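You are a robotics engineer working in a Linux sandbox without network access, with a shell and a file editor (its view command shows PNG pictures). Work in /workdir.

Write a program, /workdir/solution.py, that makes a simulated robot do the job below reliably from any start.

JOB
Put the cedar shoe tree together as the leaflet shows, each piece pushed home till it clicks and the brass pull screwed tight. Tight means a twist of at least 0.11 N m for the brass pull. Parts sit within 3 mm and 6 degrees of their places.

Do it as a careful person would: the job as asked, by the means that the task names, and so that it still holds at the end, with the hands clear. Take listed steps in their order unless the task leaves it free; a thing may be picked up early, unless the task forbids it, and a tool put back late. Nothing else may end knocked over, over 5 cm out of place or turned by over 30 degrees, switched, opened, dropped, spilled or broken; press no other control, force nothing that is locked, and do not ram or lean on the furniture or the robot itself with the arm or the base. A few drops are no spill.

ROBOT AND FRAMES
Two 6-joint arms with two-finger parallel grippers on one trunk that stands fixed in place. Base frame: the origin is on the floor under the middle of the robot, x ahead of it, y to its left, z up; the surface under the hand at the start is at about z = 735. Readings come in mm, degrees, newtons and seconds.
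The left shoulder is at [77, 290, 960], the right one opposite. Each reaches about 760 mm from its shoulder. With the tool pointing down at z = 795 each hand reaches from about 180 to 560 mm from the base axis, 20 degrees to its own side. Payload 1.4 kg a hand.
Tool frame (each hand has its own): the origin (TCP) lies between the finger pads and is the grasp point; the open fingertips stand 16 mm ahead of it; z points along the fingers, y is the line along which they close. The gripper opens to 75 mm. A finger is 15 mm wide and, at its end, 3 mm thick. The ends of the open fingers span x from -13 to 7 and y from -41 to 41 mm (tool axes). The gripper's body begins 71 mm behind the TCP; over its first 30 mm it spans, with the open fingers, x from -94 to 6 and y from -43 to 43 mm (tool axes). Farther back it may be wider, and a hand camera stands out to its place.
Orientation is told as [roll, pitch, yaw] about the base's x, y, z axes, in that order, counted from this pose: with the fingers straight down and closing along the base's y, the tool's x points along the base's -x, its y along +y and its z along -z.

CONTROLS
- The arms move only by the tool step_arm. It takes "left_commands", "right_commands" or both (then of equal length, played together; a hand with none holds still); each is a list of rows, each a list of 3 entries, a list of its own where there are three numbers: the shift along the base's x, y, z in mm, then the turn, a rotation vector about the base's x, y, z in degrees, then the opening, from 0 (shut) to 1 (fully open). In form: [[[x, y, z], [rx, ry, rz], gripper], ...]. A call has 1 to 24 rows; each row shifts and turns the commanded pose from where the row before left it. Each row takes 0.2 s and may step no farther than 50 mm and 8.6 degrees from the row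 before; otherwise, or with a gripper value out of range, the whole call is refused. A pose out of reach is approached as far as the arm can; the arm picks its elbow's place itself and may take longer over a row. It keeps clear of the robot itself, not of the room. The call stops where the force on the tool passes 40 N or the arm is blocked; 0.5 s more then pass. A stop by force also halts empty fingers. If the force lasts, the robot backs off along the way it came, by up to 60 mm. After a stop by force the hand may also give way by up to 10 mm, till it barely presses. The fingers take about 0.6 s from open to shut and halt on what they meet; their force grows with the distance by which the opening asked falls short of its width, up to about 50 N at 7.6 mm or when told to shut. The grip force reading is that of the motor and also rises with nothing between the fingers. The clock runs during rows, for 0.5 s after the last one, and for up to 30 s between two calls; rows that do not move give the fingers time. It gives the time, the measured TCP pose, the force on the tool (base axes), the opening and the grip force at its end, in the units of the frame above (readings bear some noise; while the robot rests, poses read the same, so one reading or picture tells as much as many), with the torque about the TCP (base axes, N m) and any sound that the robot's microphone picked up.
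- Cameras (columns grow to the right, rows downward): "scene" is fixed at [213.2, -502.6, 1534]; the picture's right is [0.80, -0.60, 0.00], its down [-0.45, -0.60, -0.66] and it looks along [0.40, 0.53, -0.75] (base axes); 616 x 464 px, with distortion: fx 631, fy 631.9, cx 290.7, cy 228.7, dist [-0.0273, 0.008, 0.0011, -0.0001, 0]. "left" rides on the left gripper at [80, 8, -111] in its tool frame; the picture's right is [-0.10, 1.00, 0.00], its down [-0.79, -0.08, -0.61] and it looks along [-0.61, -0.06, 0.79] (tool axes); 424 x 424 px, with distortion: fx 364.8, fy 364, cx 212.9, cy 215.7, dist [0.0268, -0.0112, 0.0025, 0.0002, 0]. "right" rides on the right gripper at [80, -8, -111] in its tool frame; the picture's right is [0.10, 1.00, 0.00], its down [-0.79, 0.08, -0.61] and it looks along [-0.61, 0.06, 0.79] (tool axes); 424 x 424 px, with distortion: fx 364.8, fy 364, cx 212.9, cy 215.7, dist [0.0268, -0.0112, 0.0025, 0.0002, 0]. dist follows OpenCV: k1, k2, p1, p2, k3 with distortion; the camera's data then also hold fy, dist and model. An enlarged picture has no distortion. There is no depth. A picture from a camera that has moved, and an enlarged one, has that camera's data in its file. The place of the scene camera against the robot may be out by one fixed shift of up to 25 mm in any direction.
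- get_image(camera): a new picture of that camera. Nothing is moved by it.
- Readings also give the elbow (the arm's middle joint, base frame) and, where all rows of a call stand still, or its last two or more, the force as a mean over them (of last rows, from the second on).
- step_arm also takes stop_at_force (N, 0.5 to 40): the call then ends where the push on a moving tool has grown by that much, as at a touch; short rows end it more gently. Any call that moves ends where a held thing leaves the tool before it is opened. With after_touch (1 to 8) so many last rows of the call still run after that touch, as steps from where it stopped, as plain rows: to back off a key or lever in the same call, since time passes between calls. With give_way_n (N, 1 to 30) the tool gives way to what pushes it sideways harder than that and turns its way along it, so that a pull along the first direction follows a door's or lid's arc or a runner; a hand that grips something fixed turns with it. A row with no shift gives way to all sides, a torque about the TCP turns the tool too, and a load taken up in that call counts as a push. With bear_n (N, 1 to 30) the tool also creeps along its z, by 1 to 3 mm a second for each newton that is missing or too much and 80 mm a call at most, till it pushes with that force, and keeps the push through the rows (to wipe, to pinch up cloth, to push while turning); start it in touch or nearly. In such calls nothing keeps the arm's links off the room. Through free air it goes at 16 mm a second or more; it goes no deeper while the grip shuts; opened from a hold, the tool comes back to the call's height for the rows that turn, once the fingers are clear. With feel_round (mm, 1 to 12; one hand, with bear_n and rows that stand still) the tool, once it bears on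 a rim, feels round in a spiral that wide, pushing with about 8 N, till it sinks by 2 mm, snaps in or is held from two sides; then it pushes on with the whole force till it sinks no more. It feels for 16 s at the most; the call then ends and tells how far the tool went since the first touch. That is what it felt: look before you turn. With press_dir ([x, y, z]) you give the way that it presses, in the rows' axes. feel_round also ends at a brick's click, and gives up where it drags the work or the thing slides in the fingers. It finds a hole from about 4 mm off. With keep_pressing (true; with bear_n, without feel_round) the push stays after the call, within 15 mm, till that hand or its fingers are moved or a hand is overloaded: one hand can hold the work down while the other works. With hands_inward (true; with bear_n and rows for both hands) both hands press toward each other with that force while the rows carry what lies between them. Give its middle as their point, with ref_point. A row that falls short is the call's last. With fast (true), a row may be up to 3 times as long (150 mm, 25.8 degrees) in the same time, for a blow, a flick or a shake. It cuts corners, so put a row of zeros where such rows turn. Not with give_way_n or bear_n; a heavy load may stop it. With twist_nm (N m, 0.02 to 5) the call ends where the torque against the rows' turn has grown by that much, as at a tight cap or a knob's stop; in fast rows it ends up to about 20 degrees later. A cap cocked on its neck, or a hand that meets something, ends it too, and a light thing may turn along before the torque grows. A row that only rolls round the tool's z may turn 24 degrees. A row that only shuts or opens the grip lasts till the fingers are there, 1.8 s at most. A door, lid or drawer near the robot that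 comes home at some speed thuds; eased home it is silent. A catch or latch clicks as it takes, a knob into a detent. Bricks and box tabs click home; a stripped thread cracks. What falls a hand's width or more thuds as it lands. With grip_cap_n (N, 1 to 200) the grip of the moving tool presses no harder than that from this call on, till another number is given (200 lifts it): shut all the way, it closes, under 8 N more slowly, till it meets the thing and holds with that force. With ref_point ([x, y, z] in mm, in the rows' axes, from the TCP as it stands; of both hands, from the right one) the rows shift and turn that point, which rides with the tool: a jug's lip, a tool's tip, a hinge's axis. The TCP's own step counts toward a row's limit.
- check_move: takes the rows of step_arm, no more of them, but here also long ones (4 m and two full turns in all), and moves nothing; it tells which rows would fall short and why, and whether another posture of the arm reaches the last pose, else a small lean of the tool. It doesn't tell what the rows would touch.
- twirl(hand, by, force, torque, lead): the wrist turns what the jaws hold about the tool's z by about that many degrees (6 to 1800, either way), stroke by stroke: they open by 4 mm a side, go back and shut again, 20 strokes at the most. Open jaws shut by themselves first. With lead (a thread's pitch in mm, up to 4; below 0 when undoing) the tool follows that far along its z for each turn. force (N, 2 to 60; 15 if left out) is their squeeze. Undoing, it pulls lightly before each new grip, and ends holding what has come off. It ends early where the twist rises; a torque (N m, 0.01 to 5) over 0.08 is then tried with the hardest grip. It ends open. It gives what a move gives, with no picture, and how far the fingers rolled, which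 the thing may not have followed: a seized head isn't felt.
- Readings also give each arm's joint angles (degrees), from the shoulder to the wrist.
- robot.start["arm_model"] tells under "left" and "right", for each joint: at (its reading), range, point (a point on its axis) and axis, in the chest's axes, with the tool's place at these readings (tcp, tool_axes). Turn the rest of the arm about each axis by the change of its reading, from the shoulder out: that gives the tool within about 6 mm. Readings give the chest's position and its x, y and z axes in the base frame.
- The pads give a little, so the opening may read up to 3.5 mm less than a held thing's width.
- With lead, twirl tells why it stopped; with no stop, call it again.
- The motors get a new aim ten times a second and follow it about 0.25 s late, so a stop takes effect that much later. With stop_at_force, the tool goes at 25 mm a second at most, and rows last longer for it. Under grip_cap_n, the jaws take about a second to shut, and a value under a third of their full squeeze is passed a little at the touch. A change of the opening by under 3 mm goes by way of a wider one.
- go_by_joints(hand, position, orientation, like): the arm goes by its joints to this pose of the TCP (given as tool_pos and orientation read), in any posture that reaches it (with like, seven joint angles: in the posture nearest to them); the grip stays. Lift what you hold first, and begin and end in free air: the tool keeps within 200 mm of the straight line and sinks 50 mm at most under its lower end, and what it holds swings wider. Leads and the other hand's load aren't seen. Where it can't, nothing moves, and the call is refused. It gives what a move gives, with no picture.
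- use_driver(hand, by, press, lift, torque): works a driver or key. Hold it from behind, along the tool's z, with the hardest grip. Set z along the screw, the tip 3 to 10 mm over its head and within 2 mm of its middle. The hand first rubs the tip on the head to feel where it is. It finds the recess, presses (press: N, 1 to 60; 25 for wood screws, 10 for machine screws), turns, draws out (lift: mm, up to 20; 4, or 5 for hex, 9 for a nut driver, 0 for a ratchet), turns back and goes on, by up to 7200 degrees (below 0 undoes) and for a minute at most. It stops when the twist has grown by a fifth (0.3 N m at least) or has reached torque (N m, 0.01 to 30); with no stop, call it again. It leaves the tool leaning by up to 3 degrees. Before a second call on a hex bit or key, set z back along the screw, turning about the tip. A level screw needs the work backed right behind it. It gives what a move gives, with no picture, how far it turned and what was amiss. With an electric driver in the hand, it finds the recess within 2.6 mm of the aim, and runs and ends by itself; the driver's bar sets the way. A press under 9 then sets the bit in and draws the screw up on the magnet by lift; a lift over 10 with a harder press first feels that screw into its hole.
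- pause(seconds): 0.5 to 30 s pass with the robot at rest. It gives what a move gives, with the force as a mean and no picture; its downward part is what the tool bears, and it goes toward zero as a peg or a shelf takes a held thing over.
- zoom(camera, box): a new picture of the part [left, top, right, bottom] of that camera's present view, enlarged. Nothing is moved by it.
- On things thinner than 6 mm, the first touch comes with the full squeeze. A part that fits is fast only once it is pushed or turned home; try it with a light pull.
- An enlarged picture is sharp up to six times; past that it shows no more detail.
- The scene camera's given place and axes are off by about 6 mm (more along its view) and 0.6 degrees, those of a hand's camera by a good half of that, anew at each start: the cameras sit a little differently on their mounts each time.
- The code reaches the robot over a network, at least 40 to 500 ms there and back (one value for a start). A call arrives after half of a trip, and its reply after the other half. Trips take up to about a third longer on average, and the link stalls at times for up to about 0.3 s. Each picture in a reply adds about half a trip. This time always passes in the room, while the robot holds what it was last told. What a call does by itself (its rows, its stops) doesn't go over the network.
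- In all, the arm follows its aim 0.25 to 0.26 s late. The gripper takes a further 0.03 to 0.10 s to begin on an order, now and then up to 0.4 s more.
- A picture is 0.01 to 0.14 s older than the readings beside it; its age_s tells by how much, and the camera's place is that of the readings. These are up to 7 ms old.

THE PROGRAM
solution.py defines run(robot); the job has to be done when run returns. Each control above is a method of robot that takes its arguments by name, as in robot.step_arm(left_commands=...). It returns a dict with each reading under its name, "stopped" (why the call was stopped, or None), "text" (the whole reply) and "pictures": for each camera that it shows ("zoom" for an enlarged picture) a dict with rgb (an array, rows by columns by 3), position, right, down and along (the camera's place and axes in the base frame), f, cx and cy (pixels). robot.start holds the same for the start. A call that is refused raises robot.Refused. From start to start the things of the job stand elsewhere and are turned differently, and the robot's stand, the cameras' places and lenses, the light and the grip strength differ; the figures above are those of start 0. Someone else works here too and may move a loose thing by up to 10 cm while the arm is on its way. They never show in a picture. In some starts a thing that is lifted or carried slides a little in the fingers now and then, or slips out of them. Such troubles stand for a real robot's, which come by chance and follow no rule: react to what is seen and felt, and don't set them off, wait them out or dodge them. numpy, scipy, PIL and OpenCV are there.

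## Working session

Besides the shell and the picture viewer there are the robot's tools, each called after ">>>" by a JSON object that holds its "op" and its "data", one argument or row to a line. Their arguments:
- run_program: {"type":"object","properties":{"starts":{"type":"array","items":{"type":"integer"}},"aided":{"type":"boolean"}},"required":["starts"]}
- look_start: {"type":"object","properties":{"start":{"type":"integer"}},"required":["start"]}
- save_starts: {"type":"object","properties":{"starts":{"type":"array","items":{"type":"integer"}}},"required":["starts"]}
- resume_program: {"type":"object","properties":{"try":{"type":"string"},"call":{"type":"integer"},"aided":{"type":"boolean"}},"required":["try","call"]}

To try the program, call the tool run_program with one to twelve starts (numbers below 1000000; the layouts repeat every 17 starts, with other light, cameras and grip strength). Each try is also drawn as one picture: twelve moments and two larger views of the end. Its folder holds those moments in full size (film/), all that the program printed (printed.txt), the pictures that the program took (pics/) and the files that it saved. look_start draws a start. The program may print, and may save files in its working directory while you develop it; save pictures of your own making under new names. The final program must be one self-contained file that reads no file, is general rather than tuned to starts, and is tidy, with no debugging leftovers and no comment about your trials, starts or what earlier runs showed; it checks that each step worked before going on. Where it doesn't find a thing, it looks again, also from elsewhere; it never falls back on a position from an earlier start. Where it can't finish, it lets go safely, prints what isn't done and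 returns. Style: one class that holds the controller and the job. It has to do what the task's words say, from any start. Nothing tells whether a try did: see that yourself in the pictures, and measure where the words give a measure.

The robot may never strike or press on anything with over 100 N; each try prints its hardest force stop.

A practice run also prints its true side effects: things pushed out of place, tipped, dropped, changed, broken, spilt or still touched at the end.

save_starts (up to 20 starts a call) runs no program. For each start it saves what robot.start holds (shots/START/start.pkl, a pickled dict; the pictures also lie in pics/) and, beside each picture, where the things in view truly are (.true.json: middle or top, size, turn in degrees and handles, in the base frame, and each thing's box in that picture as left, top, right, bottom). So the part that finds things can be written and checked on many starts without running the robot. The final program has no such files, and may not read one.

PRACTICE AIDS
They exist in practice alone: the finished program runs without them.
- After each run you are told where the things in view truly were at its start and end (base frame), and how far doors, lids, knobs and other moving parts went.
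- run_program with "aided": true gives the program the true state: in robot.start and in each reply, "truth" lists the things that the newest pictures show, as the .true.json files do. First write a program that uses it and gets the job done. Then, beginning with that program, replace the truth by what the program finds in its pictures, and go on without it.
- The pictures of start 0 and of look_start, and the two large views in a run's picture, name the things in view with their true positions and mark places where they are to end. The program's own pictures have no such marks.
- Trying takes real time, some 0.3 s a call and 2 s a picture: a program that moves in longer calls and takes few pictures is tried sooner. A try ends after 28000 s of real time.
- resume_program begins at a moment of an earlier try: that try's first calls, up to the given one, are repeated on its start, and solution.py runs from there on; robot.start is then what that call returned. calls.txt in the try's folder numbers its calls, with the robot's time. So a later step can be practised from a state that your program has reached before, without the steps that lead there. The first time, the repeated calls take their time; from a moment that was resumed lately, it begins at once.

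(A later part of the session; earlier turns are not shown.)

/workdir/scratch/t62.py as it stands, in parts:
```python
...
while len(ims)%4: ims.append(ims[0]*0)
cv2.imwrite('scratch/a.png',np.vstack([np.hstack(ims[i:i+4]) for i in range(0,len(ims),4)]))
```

>>> {"op": "run_program", "data": {
  "starts": [102,103,104,105,106,107,108,109,110,111,112,113]
}}

```text
start 102: the program ran to its end; ended at 664 s after 365 calls; force stops 0; side effects: none; picture: runs/034_start102/film.png
truly, at the start (base frame, mm): cedar toe block middle [549.0, -99.0, 761.0], turned -168.0 degrees; cedar side wing middle [471.0, -114.0, 759.0], turned -71.0 degrees; brass tube middle [393.0, 44.0, 753.0], turned 148.0 degrees; brass tube middle [427.0, 23.0, 753.0], turned 148.0 degrees; cedar heel block middle [561.0, 119.0, 760.0], turned -3.0 degrees; brass pull middle [377.0, -89.0, 749.0], turned -12.0 degrees; tube rest middle [410.0, 33.0, 744.0], turned -122.0 degrees; pivot pin middle [430.0, 278.0, 759.0], turned -180.0 degrees; last pin middle [430.0, 330.0, 773.0], turned 180.0 degrees; pin block middle [430.0, 330.0, 749.0], turned -90.0 degrees; pivot pin middle [430.0, 382.0, 759.0], turned -180.0 degrees; knurled nut middle [505.0, 325.0, 744.0], turned -180.0 degrees; tie bar middle [567.0, 325.0, 740.0], turned -88.0 degrees; height ring middle [505.0, 385.0, 741.0], turned -180.0 degrees
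truly, at the end (base frame, mm): cedar toe block middle [306.0, -135.0, 761.0], turned -7.0 degrees; cedar side wing middle [265.0, -126.0, 759.0], turned -3.0 degrees; brass tube middle [301.0, -40.0, 749.0], turned 176.0 degrees; brass tube middle [301.0, -40.0, 771.0], turned 176.0 degrees; cedar heel block middle [301.0, 25.0, 760.0], turned 178.0 degrees; brass pull middle [301.0, 17.0, 800.0], turned 64.0 degrees; pivot pin middle [430.0, 382.0, 759.0], turned -180.0 degrees; last pin middle [430.0, 330.0, 773.0], turned 180.0 degrees; pin block middle [430.0, 330.0, 749.0], turned -90.0 degrees; pivot pin middle [430.0, 278.0, 759.0], turned -180.0 degrees; height ring middle [505.0, 385.0, 741.0], turned -180.0 degrees; knurled nut middle [505.0, 325.0, 744.0], turned -180.0 degrees; tie bar middle [567.0, 325.0, 740.0], turned -88.0 degrees; clamp arm middle [497.0, 696.0, 748.0], turned -93.0 degrees; tube rest middle [407.0, 35.0, 744.0], turned -122.0 degrees
The shoe tree is put together.

start 103: the program ran to its end; ended at 749 s after 369 calls; force stops 0; side effects: none; picture: runs/034_start103/film.png
truly, at the start (base frame, mm): cedar toe block middle [549.0, -149.0, 761.0], turned -168.0 degrees; cedar side wing middle [458.0, -49.0, 759.0], turned -23.0 degrees; brass tube middle [347.0, -9.0, 753.0], turned 175.0 degrees; brass tube middle [387.0, -12.0, 753.0], turned 175.0 degrees; cedar heel block middle [467.0, 130.0, 760.0], turned -11.0 degrees; brass pull middle [566.0, -312.0, 749.0], turned -77.0 degrees; tube rest middle [367.0, -11.0, 744.0], turned -95.0 degrees; last pin middle [430.0, 280.0, 773.0], turned 180.0 degrees; pin block middle [430.0, 280.0, 749.0], turned -90.0 degrees; pivot pin middle [430.0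, 332.0, 759.0], turned 180.0 degrees; shoe tree leaflet middle [743.0, -60.0, 868.0], turned -79.0 degrees
truly, at the end (base frame, mm): cedar toe block middle [331.0, 126.0, 761.0], turned -173.0 degrees; cedar side wing middle [290.0, 134.0, 759.0], turned 171.0 degrees; brass tube middle [323.0, 221.0, 771.0], turned 178.0 degrees; brass tube middle [323.0, 221.0, 749.0], turned 178.0 degrees; cedar heel block middle [321.0, 286.0, 760.0], turned -6.0 degrees; brass pull middle [321.0, 278.0, 800.0], turned -27.0 degrees; pivot pin middle [430.0, 332.0, 759.0], turned 180.0 degrees; last pin middle [430.0, 280.0, 773.0], turned 180.0 degrees; pin block middle [430.0, 280.0, 749.0], turned -90.0 degrees; pivot pin middle [430.0, 228.0, 759.0], turned 180.0 degrees; height ring middle [505.0, 335.0, 741.0], turned 180.0 degrees; knurled nut middle [505.0, 275.0, 744.0], turned 180.0 degrees; tie bar middle [567.0, 275.0, 740.0], turned -88.0 degrees; clamp arm middle [498.0, 646.0, 748.0], turned -93.0 degrees
The shoe tree is put together.

start 104: the program ran to its end; ended at 733 s after 376 calls; force stops 0; side effects: none; picture: runs/034_start104/film.png
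truly, at the start (base frame, mm): cedar toe block middle [549.0, -249.0, 761.0], turned -168.0 degrees; cedar side wing middle [442.0, -255.0, 759.0], turned -78.0 degrees; brass tube middle [459.0, -73.0, 753.0], turned -170.0 degrees; brass tube middle [498.0, -65.0, 753.0], turned -170.0 degrees; cedar heel block middle [518.0, 44.0, 760.0], turned 18.0 degrees; brass pull middle [443.0, -459.0, 749.0], turned -68.0 degrees; pivot pin middle [430.0, 128.0, 759.0], turned 180.0 degrees; last pin middle [430.0, 180.0, 773.0], turned 180.0 degrees; pin block middle [430.0, 180.0, 749.0], turned -90.0 degrees; pivot pin middle [430.0, 232.0, 759.0], turned 180.0 degrees; tube rest middle [479.0, -69.0, 744.0], turned -80.0 degrees; knurled nut middle [505.0, 175.0, 744.0], turned 180.0 degrees; shoe tree leaflet middle [690.0, -186.0, 868.0], turned -91.0 degrees; height ring middle [505.0, 235.0, 741.0], turned 180.0 degrees; tie bar middle [567.0, 175.0, 740.0], turned -88.0 degrees
truly, at the end (base frame, mm): cedar toe block middle [361.0, -142.0, 761.0], turned 144.0 degrees; cedar side wing middle [320.0, -133.0, 759.0], turned 35.0 degrees; brass tube middle [354.0, -47.0, 749.0], turned 178.0 degrees; brass tube middle [354.0, -47.0, 771.0], turned 177.0 degrees; cedar heel block middle [353.0, 18.0, 760.0], turned 6.0 degrees; brass pull middle [353.0, 11.0, 800.0], turned 9.0 degrees; pivot pin middle [430.0, 232.0, 759.0], turned 180.0 degrees; last pin middle [430.0, 180.0, 773.0], turned 180.0 degrees; pin block middle [430.0, 180.0, 749.0], turned -90.0 degrees; height ring middle [505.0, 235.0, 741.0], turned 180.0 degrees; pivot pin middle [430.0, 128.0, 759.0], turned 180.0 degrees; knurled nut middle [505.0, 175.0, 744.0], turned 180.0 degrees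; tie bar middle [567.0, 175.0, 740.0], turned -88.0 degrees; tube rest middle [479.0, -69.0, 744.0], turned -80.0 degrees
The shoe tree is put together.

start 105: the program ran to its end; ended at 665 s after 376 calls; force stops 0; side effects: none; picture: runs/034_start105/film.png
truly, at the start (base frame, mm): cedar toe block middle [549.0, -49.0, 761.0], turned -168.0 degrees; cedar side wing middle [513.0, -187.0, 759.0], turned -39.0 degrees; brass tube middle [379.0, 108.0, 753.0], turned -154.0 degrees; brass tube middle [415.0, 126.0, 753.0], turned -154.0 degrees; cedar heel block middle [521.0, 112.0, 760.0], turned 4.0 degrees; brass pull middle [392.0, -119.0, 749.0], turned 135.0 degrees; pivot pin middle [430.0, 432.0, 759.0], turned -180.0 degrees; last pin middle [430.0, 380.0, 773.0], turned 180.0 degrees; pin block middle [430.0, 380.0, 749.0], turned -90.0 degrees; tube rest middle [397.0, 117.0, 744.0], turned -64.0 degrees; height ring middle [505.0, 435.0, 741.0], turned -180.0 degrees; knurled nut middle [505.0, 375.0, 744.0], turned -180.0 degrees; tie bar middle [567.0, 375.0, 740.0], turned -88.0 degrees; shoe tree leaflet middle [711.0, -20.0, 868.0], turned -89.0 degrees; clamp arm middle [497.0, 746.0, 748.0], turned -93.0 degrees
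truly, at the end (base frame, mm): cedar toe block middle [312.0, -158.0, 761.0], turned -7.0 degrees; cedar side wing middle [271.0, -149.0, 760.0], turned -2.0 degrees; brass tube middle [306.0, -63.0, 771.0], turned 176.0 degrees; brass tube middle [306.0, -63.0, 749.0], turned 176.0 degrees; cedar heel block middle [307.0, 2.0, 760.0], turned 178.0 degrees; brass pull middle [307.0, -6.0, 800.0], turned -148.0 degrees; last pin middle [430.0, 380.0, 773.0], turned 180.0 degrees; pivot pin middle [430.0, 432.0, 759.0], turned -180.0 degrees; pivot pin middle [430.0, 328.0, 759.0], turned -180.0 degrees; pin block middle [430.0, 380.0, 749.0], turned -90.0 degrees; knurled nut middle [505.0, 375.0, 744.0], turned -180.0 degrees; height ring middle [505.0, 435.0, 741.0], turned -180.0 degrees; tie bar middle [567.0, 375.0, 740.0], turned -88.0 degrees; tube rest middle [396.0, 116.0, 744.0], turned -65.0 degrees
The shoe tree is put together.

start 106: the program ran to its end; ended at 771 s after 389 calls; force stops 0; side effects: none; picture: runs/034_start106/film.png
truly, at the start (base frame, mm): cedar toe block middle [549.0, -99.0, 761.0], turned -168.0 degrees; cedar side wing middle [452.0, -161.0, 759.0], turned -59.0 degrees; brass tube middle [525.0, 75.0, 753.0], turned 173.0 degrees; brass tube middle [565.0, 70.0, 753.0], turned 173.0 degrees; cedar heel block middle [444.0, 153.0, 760.0], turned -12.0 degrees; brass pull middle [631.0, -109.0, 749.0], turned 40.0 degrees; pivot pin middle [430.0, 278.0, 759.0], turned 180.0 degrees; last pin middle [430.0, 330.0, 773.0], turned 180.0 degrees; pin block middle [430.0, 330.0, 749.0], turned -90.0 degrees; pivot pin middle [430.0, 382.0, 759.0], turned 180.0 degrees; tube rest middle [545.0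, 72.0, 744.0], turned -97.0 degrees; knurled nut middle [505.0, 325.0, 744.0], turned 180.0 degrees; height ring middle [505.0, 385.0, 741.0], turned 180.0 degrees; tie bar middle [567.0, 325.0, 740.0], turned -88.0 degrees
truly, at the end (base frame, mm): cedar toe block middle [352.0, -141.0, 761.0], turned -7.0 degrees; cedar side wing middle [311.0, -133.0, 759.0], turned 14.0 degrees; brass tube middle [345.0, -46.0, 749.0], turned 178.0 degrees; brass tube middle [345.0, -46.0, 771.0], turned -2.0 degrees; cedar heel block middle [343.0, 19.0, 760.0], turned 180.0 degrees; brass pull middle [343.0, 11.0, 800.0], turned 117.0 degrees; pivot pin middle [430.0, 382.0, 759.0], turned 180.0 degrees; last pin middle [430.0, 330.0, 773.0], turned 180.0 degrees; pin block middle [430.0, 330.0, 749.0], turned -90.0 degrees; pivot pin middle [430.0, 278.0, 759.0], turned 180.0 degrees; height ring middle [505.0, 385.0, 741.0], turned 180.0 degrees; knurled nut middle [505.0, 325.0, 744.0], turned 180.0 degrees; tie bar middle [567.0, 325.0, 740.0], turned -88.0 degrees; clamp arm middle [498.0, 696.0, 748.0], turned -93.0 degrees
The shoe tree is put together.

start 107: the program ran to its end; ended at 753 s after 355 calls; force stops 0; side effects: none; picture: runs/034_start107/film.png
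truly, at the start (base frame, mm): cedar toe block middle [549.0, -149.0, 761.0], turned -168.0 degrees; cedar side wing middle [474.0, -129.0, 759.0], turned -44.0 degrees; brass tube middle [373.0, -9.0, 753.0], turned -147.0 degrees; brass tube middle [407.0, 13.0, 753.0], turned -147.0 degrees; cedar heel block middle [516.0, 119.0, 760.0], turned 22.0 degrees; brass pull middle [450.0, -330.0, 749.0], turned -148.0 degrees; pivot pin middle [430.0, 228.0, 759.0], turned 180.0 degrees; tube rest middle [391.0, 3.0, 744.0], turned -57.0 degrees; last pin middle [430.0, 280.0, 773.0], turned 180.0 degrees; pin block middle [430.0, 280.0, 749.0], turned -90.0 degrees; pivot pin middle [430.0, 332.0, 759.0], turned 180.0 degrees; height ring middle [505.0, 335.0, 741.0], turned 180.0 degrees; tie bar middle [567.0, 275.0, 740.0], turned -88.0 degrees
truly, at the end (base frame, mm): cedar toe block middle [327.0, 123.0, 761.0], turned -4.0 degrees; cedar side wing middle [286.0, 129.0, 759.0], turned 3.0 degrees; brass tube middle [315.0, 218.0, 749.0], turned -179.0 degrees; brass tube middle [315.0, 218.0, 771.0], turned -179.0 degrees; cedar heel block middle [311.0, 283.0, 760.0], turned -177.0 degrees; brass pull middle [311.0, 275.0, 800.0], turned -99.0 degrees; pivot pin middle [430.0, 332.0, 759.0], turned 180.0 degrees; last pin middle [430.0, 280.0, 773.0], turned 180.0 degrees; pin block middle [430.0, 280.0, 749.0], turned -90.0 degrees; pivot pin middle [430.0, 228.0, 759.0], turned 180.0 degrees; height ring middle [505.0, 335.0, 741.0], turned 180.0 degrees; knurled nut middle [505.0, 275.0, 744.0], turned 180.0 degrees; tie bar middle [567.0, 275.0, 740.0], turned -88.0 degrees; clamp arm middle [498.0, 646.0, 748.0], turned -93.0 degrees
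The shoe tree is put together.

start 108: the program ran to its end; ended at 583 s after 283 calls; force stops 0; side effects: none; picture: runs/034_start108/film.png
truly, at the start (base frame, mm): cedar toe block middle [499.0, -49.0, 761.0], turned -168.0 degrees; cedar side wing middle [484.0, -184.0, 759.0], turned -12.0 degrees; brass tube middle [361.0, 142.0, 753.0], turned 142.0 degrees; brass tube middle [392.0, 117.0, 753.0], turned 142.0 degrees; cedar heel block middle [517.0, 211.0, 760.0], turned 32.0 degrees; brass pull middle [580.0, 14.0, 749.0], turned 82.0 degrees; tube rest middle [377.0, 129.0, 744.0], turned -128.0 degrees; pivot pin middle [380.0, 328.0, 759.0], turned 180.0 degrees; last pin middle [380.0, 380.0, 773.0], turned 180.0 degrees; pin block middle [380.0, 380.0, 749.0], turned -90.0 degrees; pivot pin middle [380.0, 432.0, 759.0], turned 180.0 degrees; knurled nut middle [455.0, 375.0, 744.0], turned 180.0 degrees; tie bar middle [517.0, 375.0, 740.0], turned -88.0 degrees; height ring middle [455.0, 435.0, 741.0], turned 180.0 degrees
truly, at the end (base frame, mm): cedar toe block middle [319.0, -208.0, 761.0], turned -178.0 degrees; cedar side wing middle [490.0, -168.0, 748.0], turned 26.0 degrees; brass tube middle [361.0, 142.0, 753.0], turned 142.0 degrees; brass tube middle [392.0, 117.0, 753.0], turned 142.0 degrees; cedar heel block middle [517.0, 211.0, 760.0], turned 32.0 degrees; brass pull middle [580.0, 14.0, 749.0], turned 82.0 degrees; last pin middle [380.0, 380.0, 773.0], turned 180.0 degrees; pivot pin middle [380.0, 432.0, 759.0], turned 180.0 degrees; pivot pin middle [380.0, 328.0, 759.0], turned 180.0 degrees; pin block middle [380.0, 380.0, 749.0], turned -90.0 degrees; knurled nut middle [455.0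, 375.0, 744.0], turned 180.0 degrees; height ring middle [455.0, 435.0, 741.0], turned 180.0 degrees; tie bar middle [517.0, 375.0, 740.0], turned -88.0 degrees; tube rest middle [377.0, 129.0, 744.0], turned -128.0 degrees; clamp arm middle [448.0, 746.0, 748.0], turned -93.0 degrees
Trouble with the side wing: the side wing could not be gripped.
Trouble with the side wing: the side wing is not to be found.
Trouble with the side wing: the side wing is not to be found.
Trouble with the side wing: the side wing is not to be found.
Trouble with the side wing: the side wing is not to be found.
Trouble with the side wing: the side wing is not to be found.
Trouble with the side wing: the side wing is not to be found.
Trouble with the side wing: the side wing is not to be found.
Not fitted: side wing, first tube, second tube, heel block, brass pull.

start 109: the program ran to its end; ended at 625 s after 285 calls; force stops 0; side effects: none; picture: runs/034_start109/film.png
truly, at the start (base frame, mm): cedar toe block middle [599.0, -149.0, 761.0], turned -168.0 degrees; cedar side wing middle [504.0, -201.0, 759.0], turned -12.0 degrees; brass tube middle [398.0, -2.0, 753.0], turned 174.0 degrees; brass tube middle [437.0, -6.0, 753.0], turned 174.0 degrees; cedar heel block middle [488.0, 148.0, 760.0], turned -15.0 degrees; brass pull middle [532.0, -291.0, 749.0], turned -12.0 degrees; tube rest middle [418.0, -4.0, 744.0], turned -96.0 degrees; pivot pin middle [480.0, 228.0, 759.0], turned 180.0 degrees; last pin middle [480.0, 280.0, 773.0], turned 180.0 degrees; pin block middle [480.0, 280.0, 749.0], turned -90.0 degrees; pivot pin middle [480.0, 332.0, 759.0], turned 180.0 degrees; knurled nut middle [555.0, 275.0, 744.0], turned 180.0 degrees
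truly, at the end (base frame, mm): cedar toe block middle [306.0, 110.0, 761.0], turned -164.0 degrees; cedar side wing middle [398.0, -207.0, 734.0], turned 165.0 degrees; brass tube middle [398.0, -2.0, 753.0], turned 174.0 degrees; brass tube middle [437.0, -6.0, 753.0], turned 174.0 degrees; cedar heel block middle [488.0, 148.0, 760.0], turned -15.0 degrees; brass pull middle [532.0, -291.0, 749.0], turned -12.0 degrees; pivot pin middle [480.0, 332.0, 759.0], turned 180.0 degrees; last pin middle [480.0, 280.0, 773.0], turned 180.0 degrees; pin block middle [480.0, 280.0, 749.0], turned -90.0 degrees; pivot pin middle [480.0, 228.0, 759.0], turned 180.0 degrees; height ring middle [555.0, 335.0, 741.0], turned 180.0 degrees; knurled nut middle [555.0, 275.0, 744.0], turned 180.0 degrees; clamp arm middle [548.0, 646.0, 748.0], turned -93.0 degrees; tie bar middle [617.0, 275.0, 740.0], turned -88.0 degrees; tube rest middle [418.0, -4.0, 744.0], turned -96.0 degrees
Trouble with the side wing: the toe block has slipped out of the fingers.
Trouble with the side wing: the side wing has slipped out of the fingers.
Trouble with the side wing: the side wing is not to be found.
Trouble with the side wing: the side wing is not to be found.
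Trouble with the side wing: the side wing is not to be found.
Trouble with the side wing: the side wing is not to be found.
Trouble with the side wing: the side wing is not to be found.
Trouble with the side wing: the side wing is not to be found.
Not fitted: side wing, first tube, second tube, heel block, brass pull.

start 110: the program ran to its end; ended at 810 s after 387 calls; force stops 0; side effects: none; picture: runs/034_start110/film.png
truly, at the start (base frame, mm): cedar toe block middle [599.0, -249.0, 761.0], turned -168.0 degrees; cedar side wing middle [512.0, -284.0, 759.0], turned -27.0 degrees; brass tube middle [478.0, -103.0, 753.0], turned 163.0 degrees; brass tube middle [517.0, -115.0, 753.0], turned 163.0 degrees; cedar heel block middle [538.0, 35.0, 760.0], turned -14.0 degrees; brass pull middle [515.0, -396.0, 749.0], turned 22.0 degrees; pivot pin middle [480.0, 128.0, 759.0], turned 180.0 degrees; tube rest middle [498.0, -109.0, 744.0], turned -107.0 degrees; pin block middle [480.0, 180.0, 749.0], turned -90.0 degrees; pivot pin middle [480.0, 232.0, 759.0], turned 180.0 degrees; tie bar middle [617.0, 175.0, 740.0], turned -88.0 degrees
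truly, at the end (base frame, mm): cedar toe block middle [339.0, -139.0, 761.0], turned -4.0 degrees; cedar side wing middle [297.0, -132.0, 760.0], turned -5.0 degrees; brass tube middle [330.0, -45.0, 749.0], turned -1.0 degrees; brass tube middle [330.0, -45.0, 771.0], turned -1.0 degrees; cedar heel block middle [329.0, 20.0, 760.0], turned 179.0 degrees; brass pull middle [329.0, 13.0, 800.0], turned 57.0 degrees; pivot pin middle [480.0, 232.0, 759.0], turned 180.0 degrees; last pin middle [480.0, 180.0, 773.0], turned 180.0 degrees; pin block middle [480.0, 180.0, 749.0], turned -90.0 degrees; pivot pin middle [480.0, 128.0, 759.0], turned 180.0 degrees; height ring middle [555.0, 235.0, 741.0], turned 180.0 degrees; knurled nut middle [555.0, 175.0, 744.0], turned 180.0 degrees; tube rest middle [498.0, -111.0, 744.0], turned -107.0 degrees
Trouble with the brass pull: the brass pull has slipped out of the fingers.
The shoe tree is put together.

start 111: the program ran to its end; ended at 797 s after 460 calls; force stops 0; side effects: none; picture: runs/034_start111/film.png
truly, at the start (base frame, mm): cedar toe block middle [499.0, -99.0, 761.0], turned -168.0 degrees; cedar side wing middle [434.0, -178.0, 759.0], turned -53.0 degrees; brass tube middle [399.0, 62.0, 753.0], turned 171.0 degrees; brass tube middle [438.0, 56.0, 753.0], turned 171.0 degrees; cedar heel block middle [443.0, 183.0, 760.0], turned 26.0 degrees; brass pull middle [333.0, -120.0, 749.0], turned 51.0 degrees; tube rest middle [419.0, 59.0, 744.0], turned -99.0 degrees; pivot pin middle [380.0, 278.0, 759.0], turned 180.0 degrees; last pin middle [380.0, 330.0, 773.0], turned 180.0 degrees; pin block middle [380.0, 330.0, 749.0], turned -90.0 degrees; knurled nut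 middle [455.0, 325.0, 744.0], turned 180.0 degrees; tie bar middle [517.0, 325.0, 740.0], turned -88.0 degrees
truly, at the end (base frame, mm): cedar toe block middle [326.0, -17.0, 761.0], turned -163.0 degrees; cedar side wing middle [285.0, -11.0, 759.0], turned -169.0 degrees; brass tube middle [313.0, 78.0, 771.0], turned 2.0 degrees; brass tube middle [313.0, 78.0, 749.0], turned 2.0 degrees; cedar heel block middle [308.0, 142.0, 760.0], turned -4.0 degrees; brass pull middle [382.0, 11.0, 748.0], turned 35.0 degrees; pivot pin middle [380.0, 382.0, 759.0], turned 180.0 degrees; last pin middle [380.0, 330.0, 773.0], turned 180.0 degrees; pin block middle [380.0, 330.0, 749.0], turned -90.0 degrees; pivot pin middle [380.0, 278.0, 759.0], turned 180.0 degrees; height ring middle [455.0, 385.0, 741.0], turned 180.0 degrees; knurled nut middle [455.0, 325.0, 744.0], turned 180.0 degrees; tie bar middle [517.0, 325.0, 740.0], turned -88.0 degrees; tube rest middle [421.0, 58.0, 744.0], turned -98.0 degrees
Trouble with the side wing: the side wing does not face its pins.
Trouble with the side wing: the side wing is out of reach.
Trouble with the side wing: the side wing has slipped out of the fingers.
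Trouble with the brass pull: the brass pull has slipped out of the fingers.
Trouble with the brass pull: the brass pull is out of reach.
Trouble with the brass pull: the brass pull is out of reach.
Trouble with the brass pull: the brass pull is out of reach.
Trouble with the brass pull: the brass pull has slipped out of the fingers.
Trouble with the brass pull: the brass pull is not to be found.
Trouble with the brass pull: the brass pull is not to be found.
Trouble with the brass pull: the brass pull is not to be found.
Not fitted: brass pull.

start 112: the program ran to its end; ended at 692 s after 358 calls; force stops 0; side effects: none; picture: runs/034_start112/film.png
truly, at the start (base frame, mm): cedar toe block middle [549.0, -149.0, 761.0], turned -168.0 degrees; cedar side wing middle [430.0, -150.0, 759.0], turned -50.0 degrees; brass tube middle [321.0, -60.0, 753.0], turned -173.0 degrees; brass tube middle [361.0, -55.0, 753.0], turned -173.0 degrees; cedar heel block middle [493.0, 116.0, 760.0], turned -10.0 degrees; brass pull middle [561.0, -300.0, 749.0], turned -40.0 degrees; pivot pin middle [430.0, 228.0, 759.0], turned 180.0 degrees; tube rest middle [341.0, -57.0, 744.0], turned -83.0 degrees; last pin middle [430.0, 280.0, 773.0], turned 180.0 degrees; pin block middle [430.0, 280.0, 749.0], turned -90.0 degrees; knurled nut middle [505.0, 275.0, 744.0], turned 180.0 degrees; height ring middle [505.0, 335.0, 741.0], turned 180.0 degrees; tie bar middle [567.0, 275.0, 740.0], turned -88.0 degrees; shoe tree leaflet middle [775.0, -165.0, 868.0], turned -86.0 degrees
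truly, at the end (base frame, mm): cedar toe block middle [351.0, 100.0, 761.0], turned -167.0 degrees; cedar side wing middle [310.0, 107.0, 759.0], turned -171.0 degrees; brass tube middle [341.0, 195.0, 771.0], turned 179.0 degrees; brass tube middle [341.0, 195.0, 749.0], turned 179.0 degrees; cedar heel block middle [338.0, 260.0, 760.0], turned -5.0 degrees; brass pull middle [339.0, 252.0, 800.0], turned 9.0 degrees; pivot pin middle [430.0, 332.0, 759.0], turned 180.0 degrees; last pin middle [430.0, 280.0, 773.0], turned 180.0 degrees; pin block middle [430.0, 280.0, 749.0], turned -90.0 degrees; pivot pin middle [430.0, 228.0, 759.0], turned 180.0 degrees; height ring middle [505.0, 335.0, 741.0], turned 180.0 degrees; knurled nut middle [505.0, 275.0, 744.0], turned 180.0 degrees; tie bar middle [567.0, 275.0, 740.0], turned -88.0 degrees; clamp arm middle [498.0, 646.0, 748.0], turned -93.0 degrees
The shoe tree is put together.

start 113: the program ran to its end; ended at 746 s after 399 calls; force stops 0; side effects: none; picture: runs/034_start113/film.png
truly, at the start (base frame, mm): cedar toe block middle [599.0, -199.0, 761.0], turned -168.0 degrees; cedar side wing middle [493.0, -188.0, 759.0], turned -57.0 degrees; brass tube middle [473.0, -13.0, 753.0], turned 177.0 degrees; brass tube middle [513.0, -15.0, 753.0], turned 177.0 degrees; cedar heel block middle [494.0, 106.0, 760.0], turned 33.0 degrees; brass pull middle [595.0, -86.0, 749.0], turned 34.0 degrees; tube rest middle [493.0, -14.0, 744.0], turned -93.0 degrees; pivot pin middle [480.0, 178.0, 759.0], turned 180.0 degrees; last pin middle [480.0, 230.0, 773.0], turned 180.0 degrees; pin block middle [480.0, 230.0, 749.0], turned -90.0 degrees; pivot pin middle [480.0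, 282.0, 759.0], turned 180.0 degrees; knurled nut middle [555.0, 225.0, 744.0], turned 180.0 degrees
truly, at the end (base frame, mm): cedar toe block middle [327.0, -125.0, 761.0], turned -3.0 degrees; cedar side wing middle [286.0, -116.0, 759.0], turned 54.0 degrees; brass tube middle [322.0, -30.0, 749.0], turned 176.0 degrees; brass tube middle [322.0, -30.0, 771.0], turned -4.0 degrees; cedar heel block middle [323.0, 35.0, 760.0], turned 176.0 degrees; brass pull middle [323.0, 27.0, 800.0], turned 109.0 degrees; pivot pin middle [480.0, 282.0, 759.0], turned 180.0 degrees; last pin middle [480.0, 230.0, 773.0], turned 180.0 degrees; pin block middle [480.0, 230.0, 749.0], turned -90.0 degrees; pivot pin middle [480.0, 178.0, 759.0], turned 180.0 degrees; height ring middle [555.0, 285.0, 741.0], turned 180.0 degrees; knurled nut middle [555.0, 225.0, 744.0], turned 180.0 degrees; tie bar middle [617.0, 225.0, 740.0], turned -88.0 degrees
The shoe tree is put together.
```

View /workdir/runs/034_start108/film.png

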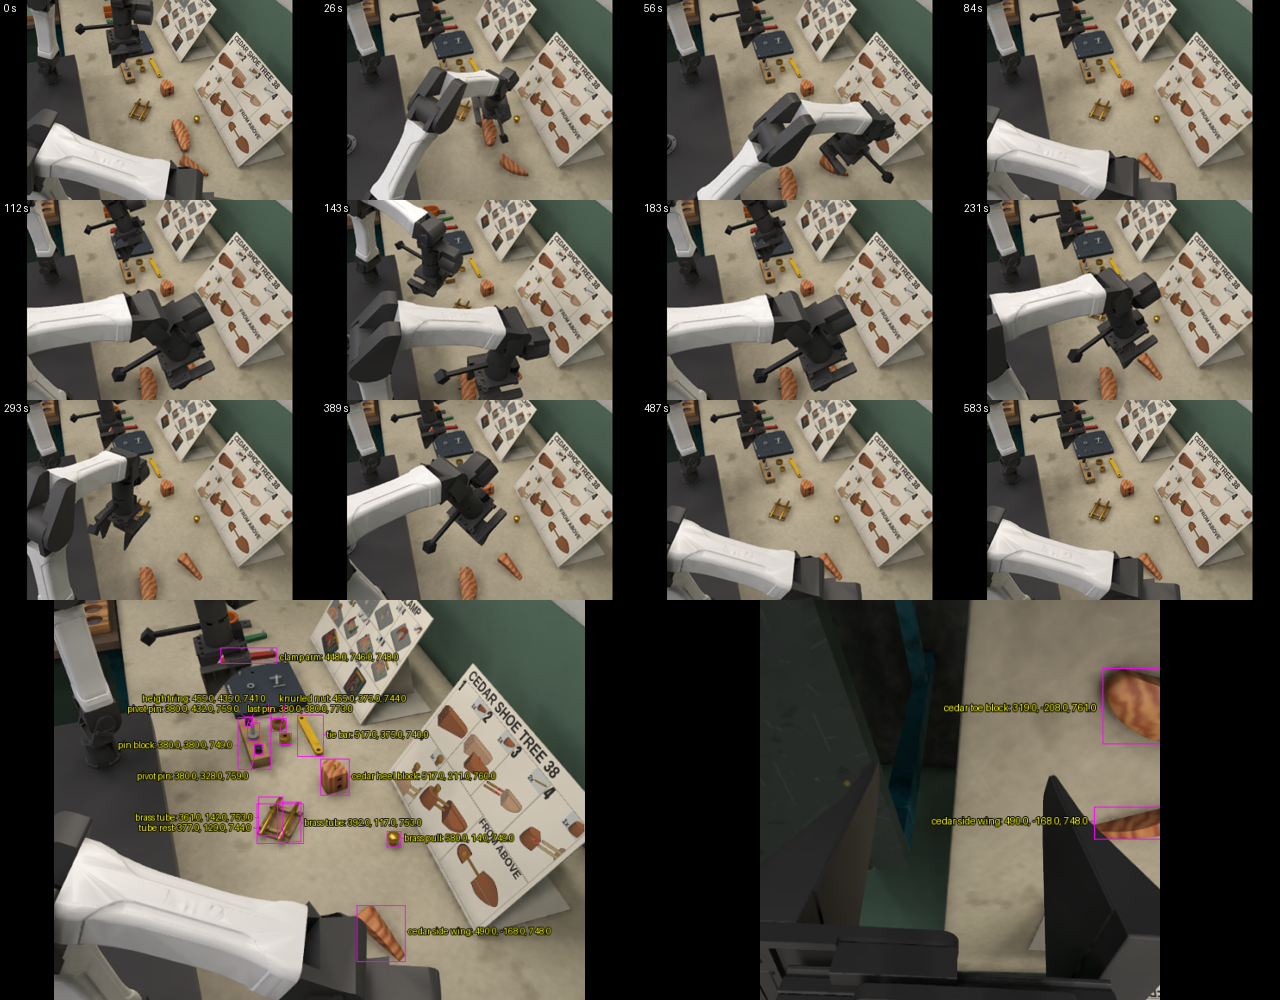

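```bash
cd /workdir; ls runs/034_start108 runs/034_start108/pics | head -40; sed -n '1,70p' runs/034_start108/calls.txt | cut -c1-140 | paste - - - 
```

```text
runs/034_start108:
calls.txt
film
film.png
pics
printed.txt
solution.py

runs/034_start108/pics:
000_left.json
000_left.png
000_right.json
000_right.png
000_scene.json
000_scene.png
004_right.json
004_right.png
006_left.json
006_left.png
011_right.json
011_right.png
013_right.json
013_right.png
016_right.json
016_right.png
023_right.json
023_right.png
026_right.json
026_right.png
028_right.json
028_right.png
034_right.json
034_right.png
037_right.json
037_right.png
039_right.json
039_right.png
048_right.json
048_right.png
049_right.json
1 3.3 s step_arm	2 6.3 s step_arm	3 6.6 s get_image
4 11.1 s step_arm	5 11.4 s get_image	6 16.1 s step_arm
7 20.2 s step_arm	8 20.5 s get_image	9 23.2 s step_arm
10 23.5 s get_image	11 26.3 s step_arm	12 26.6 s get_image
13 28.3 s step_arm	14 30.5 s step_arm	15 31.9 s step_arm
16 33.4 s step_arm	17 35.5 s step_arm	18 35.8 s get_image
19 41.1 s step_arm	20 41.5 s get_image	21 43.1 s step_arm
22 43.5 s get_image	23 45.6 s step_arm	24 47.0 s step_arm
25 49.2 s step_arm	26 51.2 s step_arm	27 51.5 s get_image
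28 55.7 s step_arm	29 56.0 s get_image	30 58.5 s step_arm
31 58.9 s get_image	32 60.6 s step_arm	33 62.8 s step_arm
34 63.8 s step_arm	35 65.2 s step_arm	36 66.6 s step_arm
37 68.0 s step_arm	38 68.3 s get_image	39 69.6 s get_image
40 70.9 s get_image	41 73.5 s step_arm	42 75.7 s step_arm
43 76.7 s step_arm	44 78.8 s step_arm	45 84.4 s step_arm
46 87.4 s step_arm	47 87.7 s get_image	48 89.6 s step_arm
49 89.9 s get_image	50 93.8 s step_arm	51 94.1 s get_image
52 97.7 s step_arm	53 100.5 s step_arm	54 100.8 s get_image
55 104.5 s step_arm	56 104.8 s get_image	57 108.2 s step_arm
58 108.4 s get_image	59 112.1 s step_arm	60 112.4 s get_image
61 115.8 s step_arm	62 119.3 s step_arm	63 119.6 s get_image
64 123.5 s step_arm	65 126.9 s step_arm	66 127.2 s get_image
67 131.1 s step_arm	68 133.6 s step_arm	69 133.8 s get_image
70 136.7 s step_arm		
```

```bash
cd /workdir && cat > tools/pics.py <<'E'
"""pics.py run first count cols width"""
import sys,glob,cv2,numpy as np,os
run,first,count,cols,w=sys.argv[1],*map(int,sys.argv[2:6])
fs=[f for f in sorted(glob.glob(f'runs/{run}/pics/*.png')) if int(os.path.basename(f)[:3])>=first][:count]
ims=[]
for f in fs:
    im=cv2.resize(cv2.imread(f),(w,w),interpolation=cv2.INTER_CUBIC); cv2.putText(im,os.path.basename(f)[:-4],(4,16),0,.55,(255,0,0),1,cv2.LINE_AA); ims.append(im)
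while len(ims)%cols: ims.append(ims[0]*0)
cv2.imwrite('scratch/a.png',np.vstack([np.hstack(ims[i:i+cols]) for i in range(0,len(ims),cols)]))
E
python3 tools/pics.py 034_start108 34 8 4 400; ls runs/034_start108/pics/*.png | sed 's/.*\///' | head -24 | tr '\n' ' '; cat runs/034_start108/pics/048_right.json | head -c 900
```

```text
000_left.png 000_right.png 000_scene.png 004_right.png 006_left.png 011_right.png 013_right.png 016_right.png 023_right.png 026_right.png 028_right.png 034_right.png 037_right.png 039_right.png 048_right.png 049_right.png 050_right.png 060_right.png 063_right.png 065_left.png 069_right.png 072_right.png 074_right.png 077_left.png {"position": [538.7, -273.3, 836.1], "right": [-0.8593, -0.5111, 0.0161], "down": [-0.2641, 0.4706, 0.8419], "along": [-0.438, 0.7192, -0.5394], "f": 364.8, "cx": 212.9, "cy": 215.7, "fy": 364.0, "dist": [0.0268, -0.0112, 0.0025, 0.0002, 0], "model": "radial", "age_s": 0.041}
```

View /workdir/scratch/a.png

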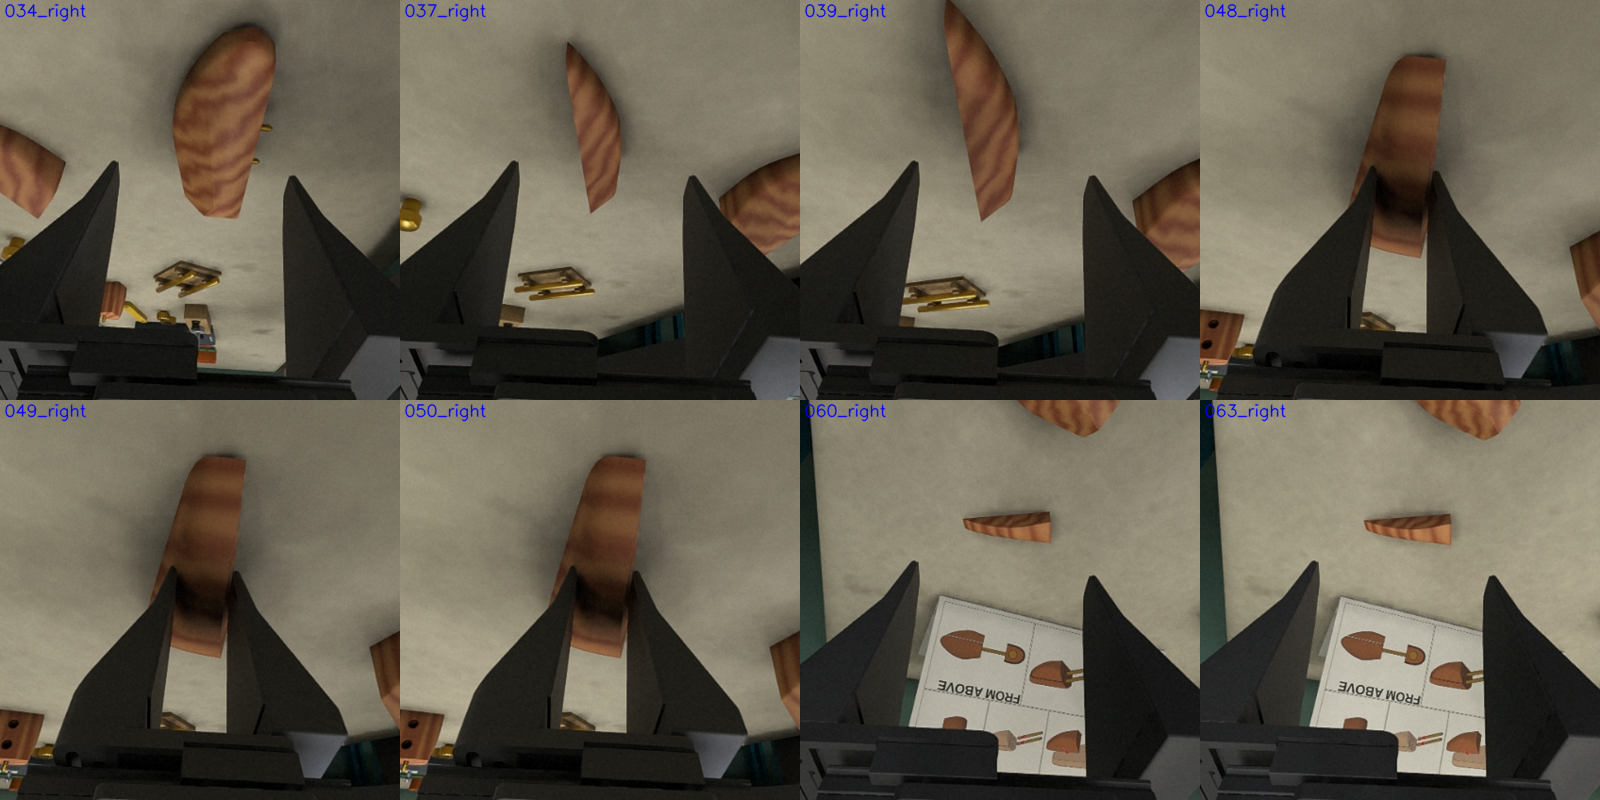

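```bash
cd /workdir && python3 tools/pics.py 034_start109 10 24 6 280; cp scratch/a.png scratch/b.png; ls runs/034_start111/pics/*.png | sed 's/.*\///; s/.png//' | tr '\n' ' '; python3 tools/pics.py 034_start111 30 30 6 280
```

```text
000_left 000_right 000_scene 004_right 006_left 010_right 013_right 020_right 023_right 025_right 031_right 034_right 036_right 043_right 046_right 050_right 055_right 066_right 070_right 074_left 078_right 081_right 083_right 093_right 105_right 107_right 109_right 116_right 118_right 120_right 124_right 134_right 139_right 141_right 143_right 147_right 149_right 151_right 164_right 168_left 170_left 175_left 177_left 178_left 181_left 183_right 185_right 193_left 197_left 215_left 217_left 224_left 226_left 227_left 229_left 232_right 234_right 243_left 248_left 262_left 265_left 291_left 293_left 297_left 299_left 301_right 303_right 311_left 314_left 334_right 336_right 342_right 350_right 352_right 355_right 358_right 361_right 363_right 367_right 370_right 372_right 374_right 376_right 381_right 383_right 385_right 391_right 393_right 395_right 400_right 409_right 411_right 413_left 416_right 418_right 420_right 422_left 424_right 428_left 431_right 433_left 435_left 437_left 440_right 443_right 446_right 448_left 451_right 453_right 455_right 457_left 459_right 462_left 466_right 468_left 470_left 472_left 475_right 478_right 480_right 482_left 485_right 488_right 490_right 492_left 494_right 497_left 500_right 502_left 504_left 506_left 509_right 
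```

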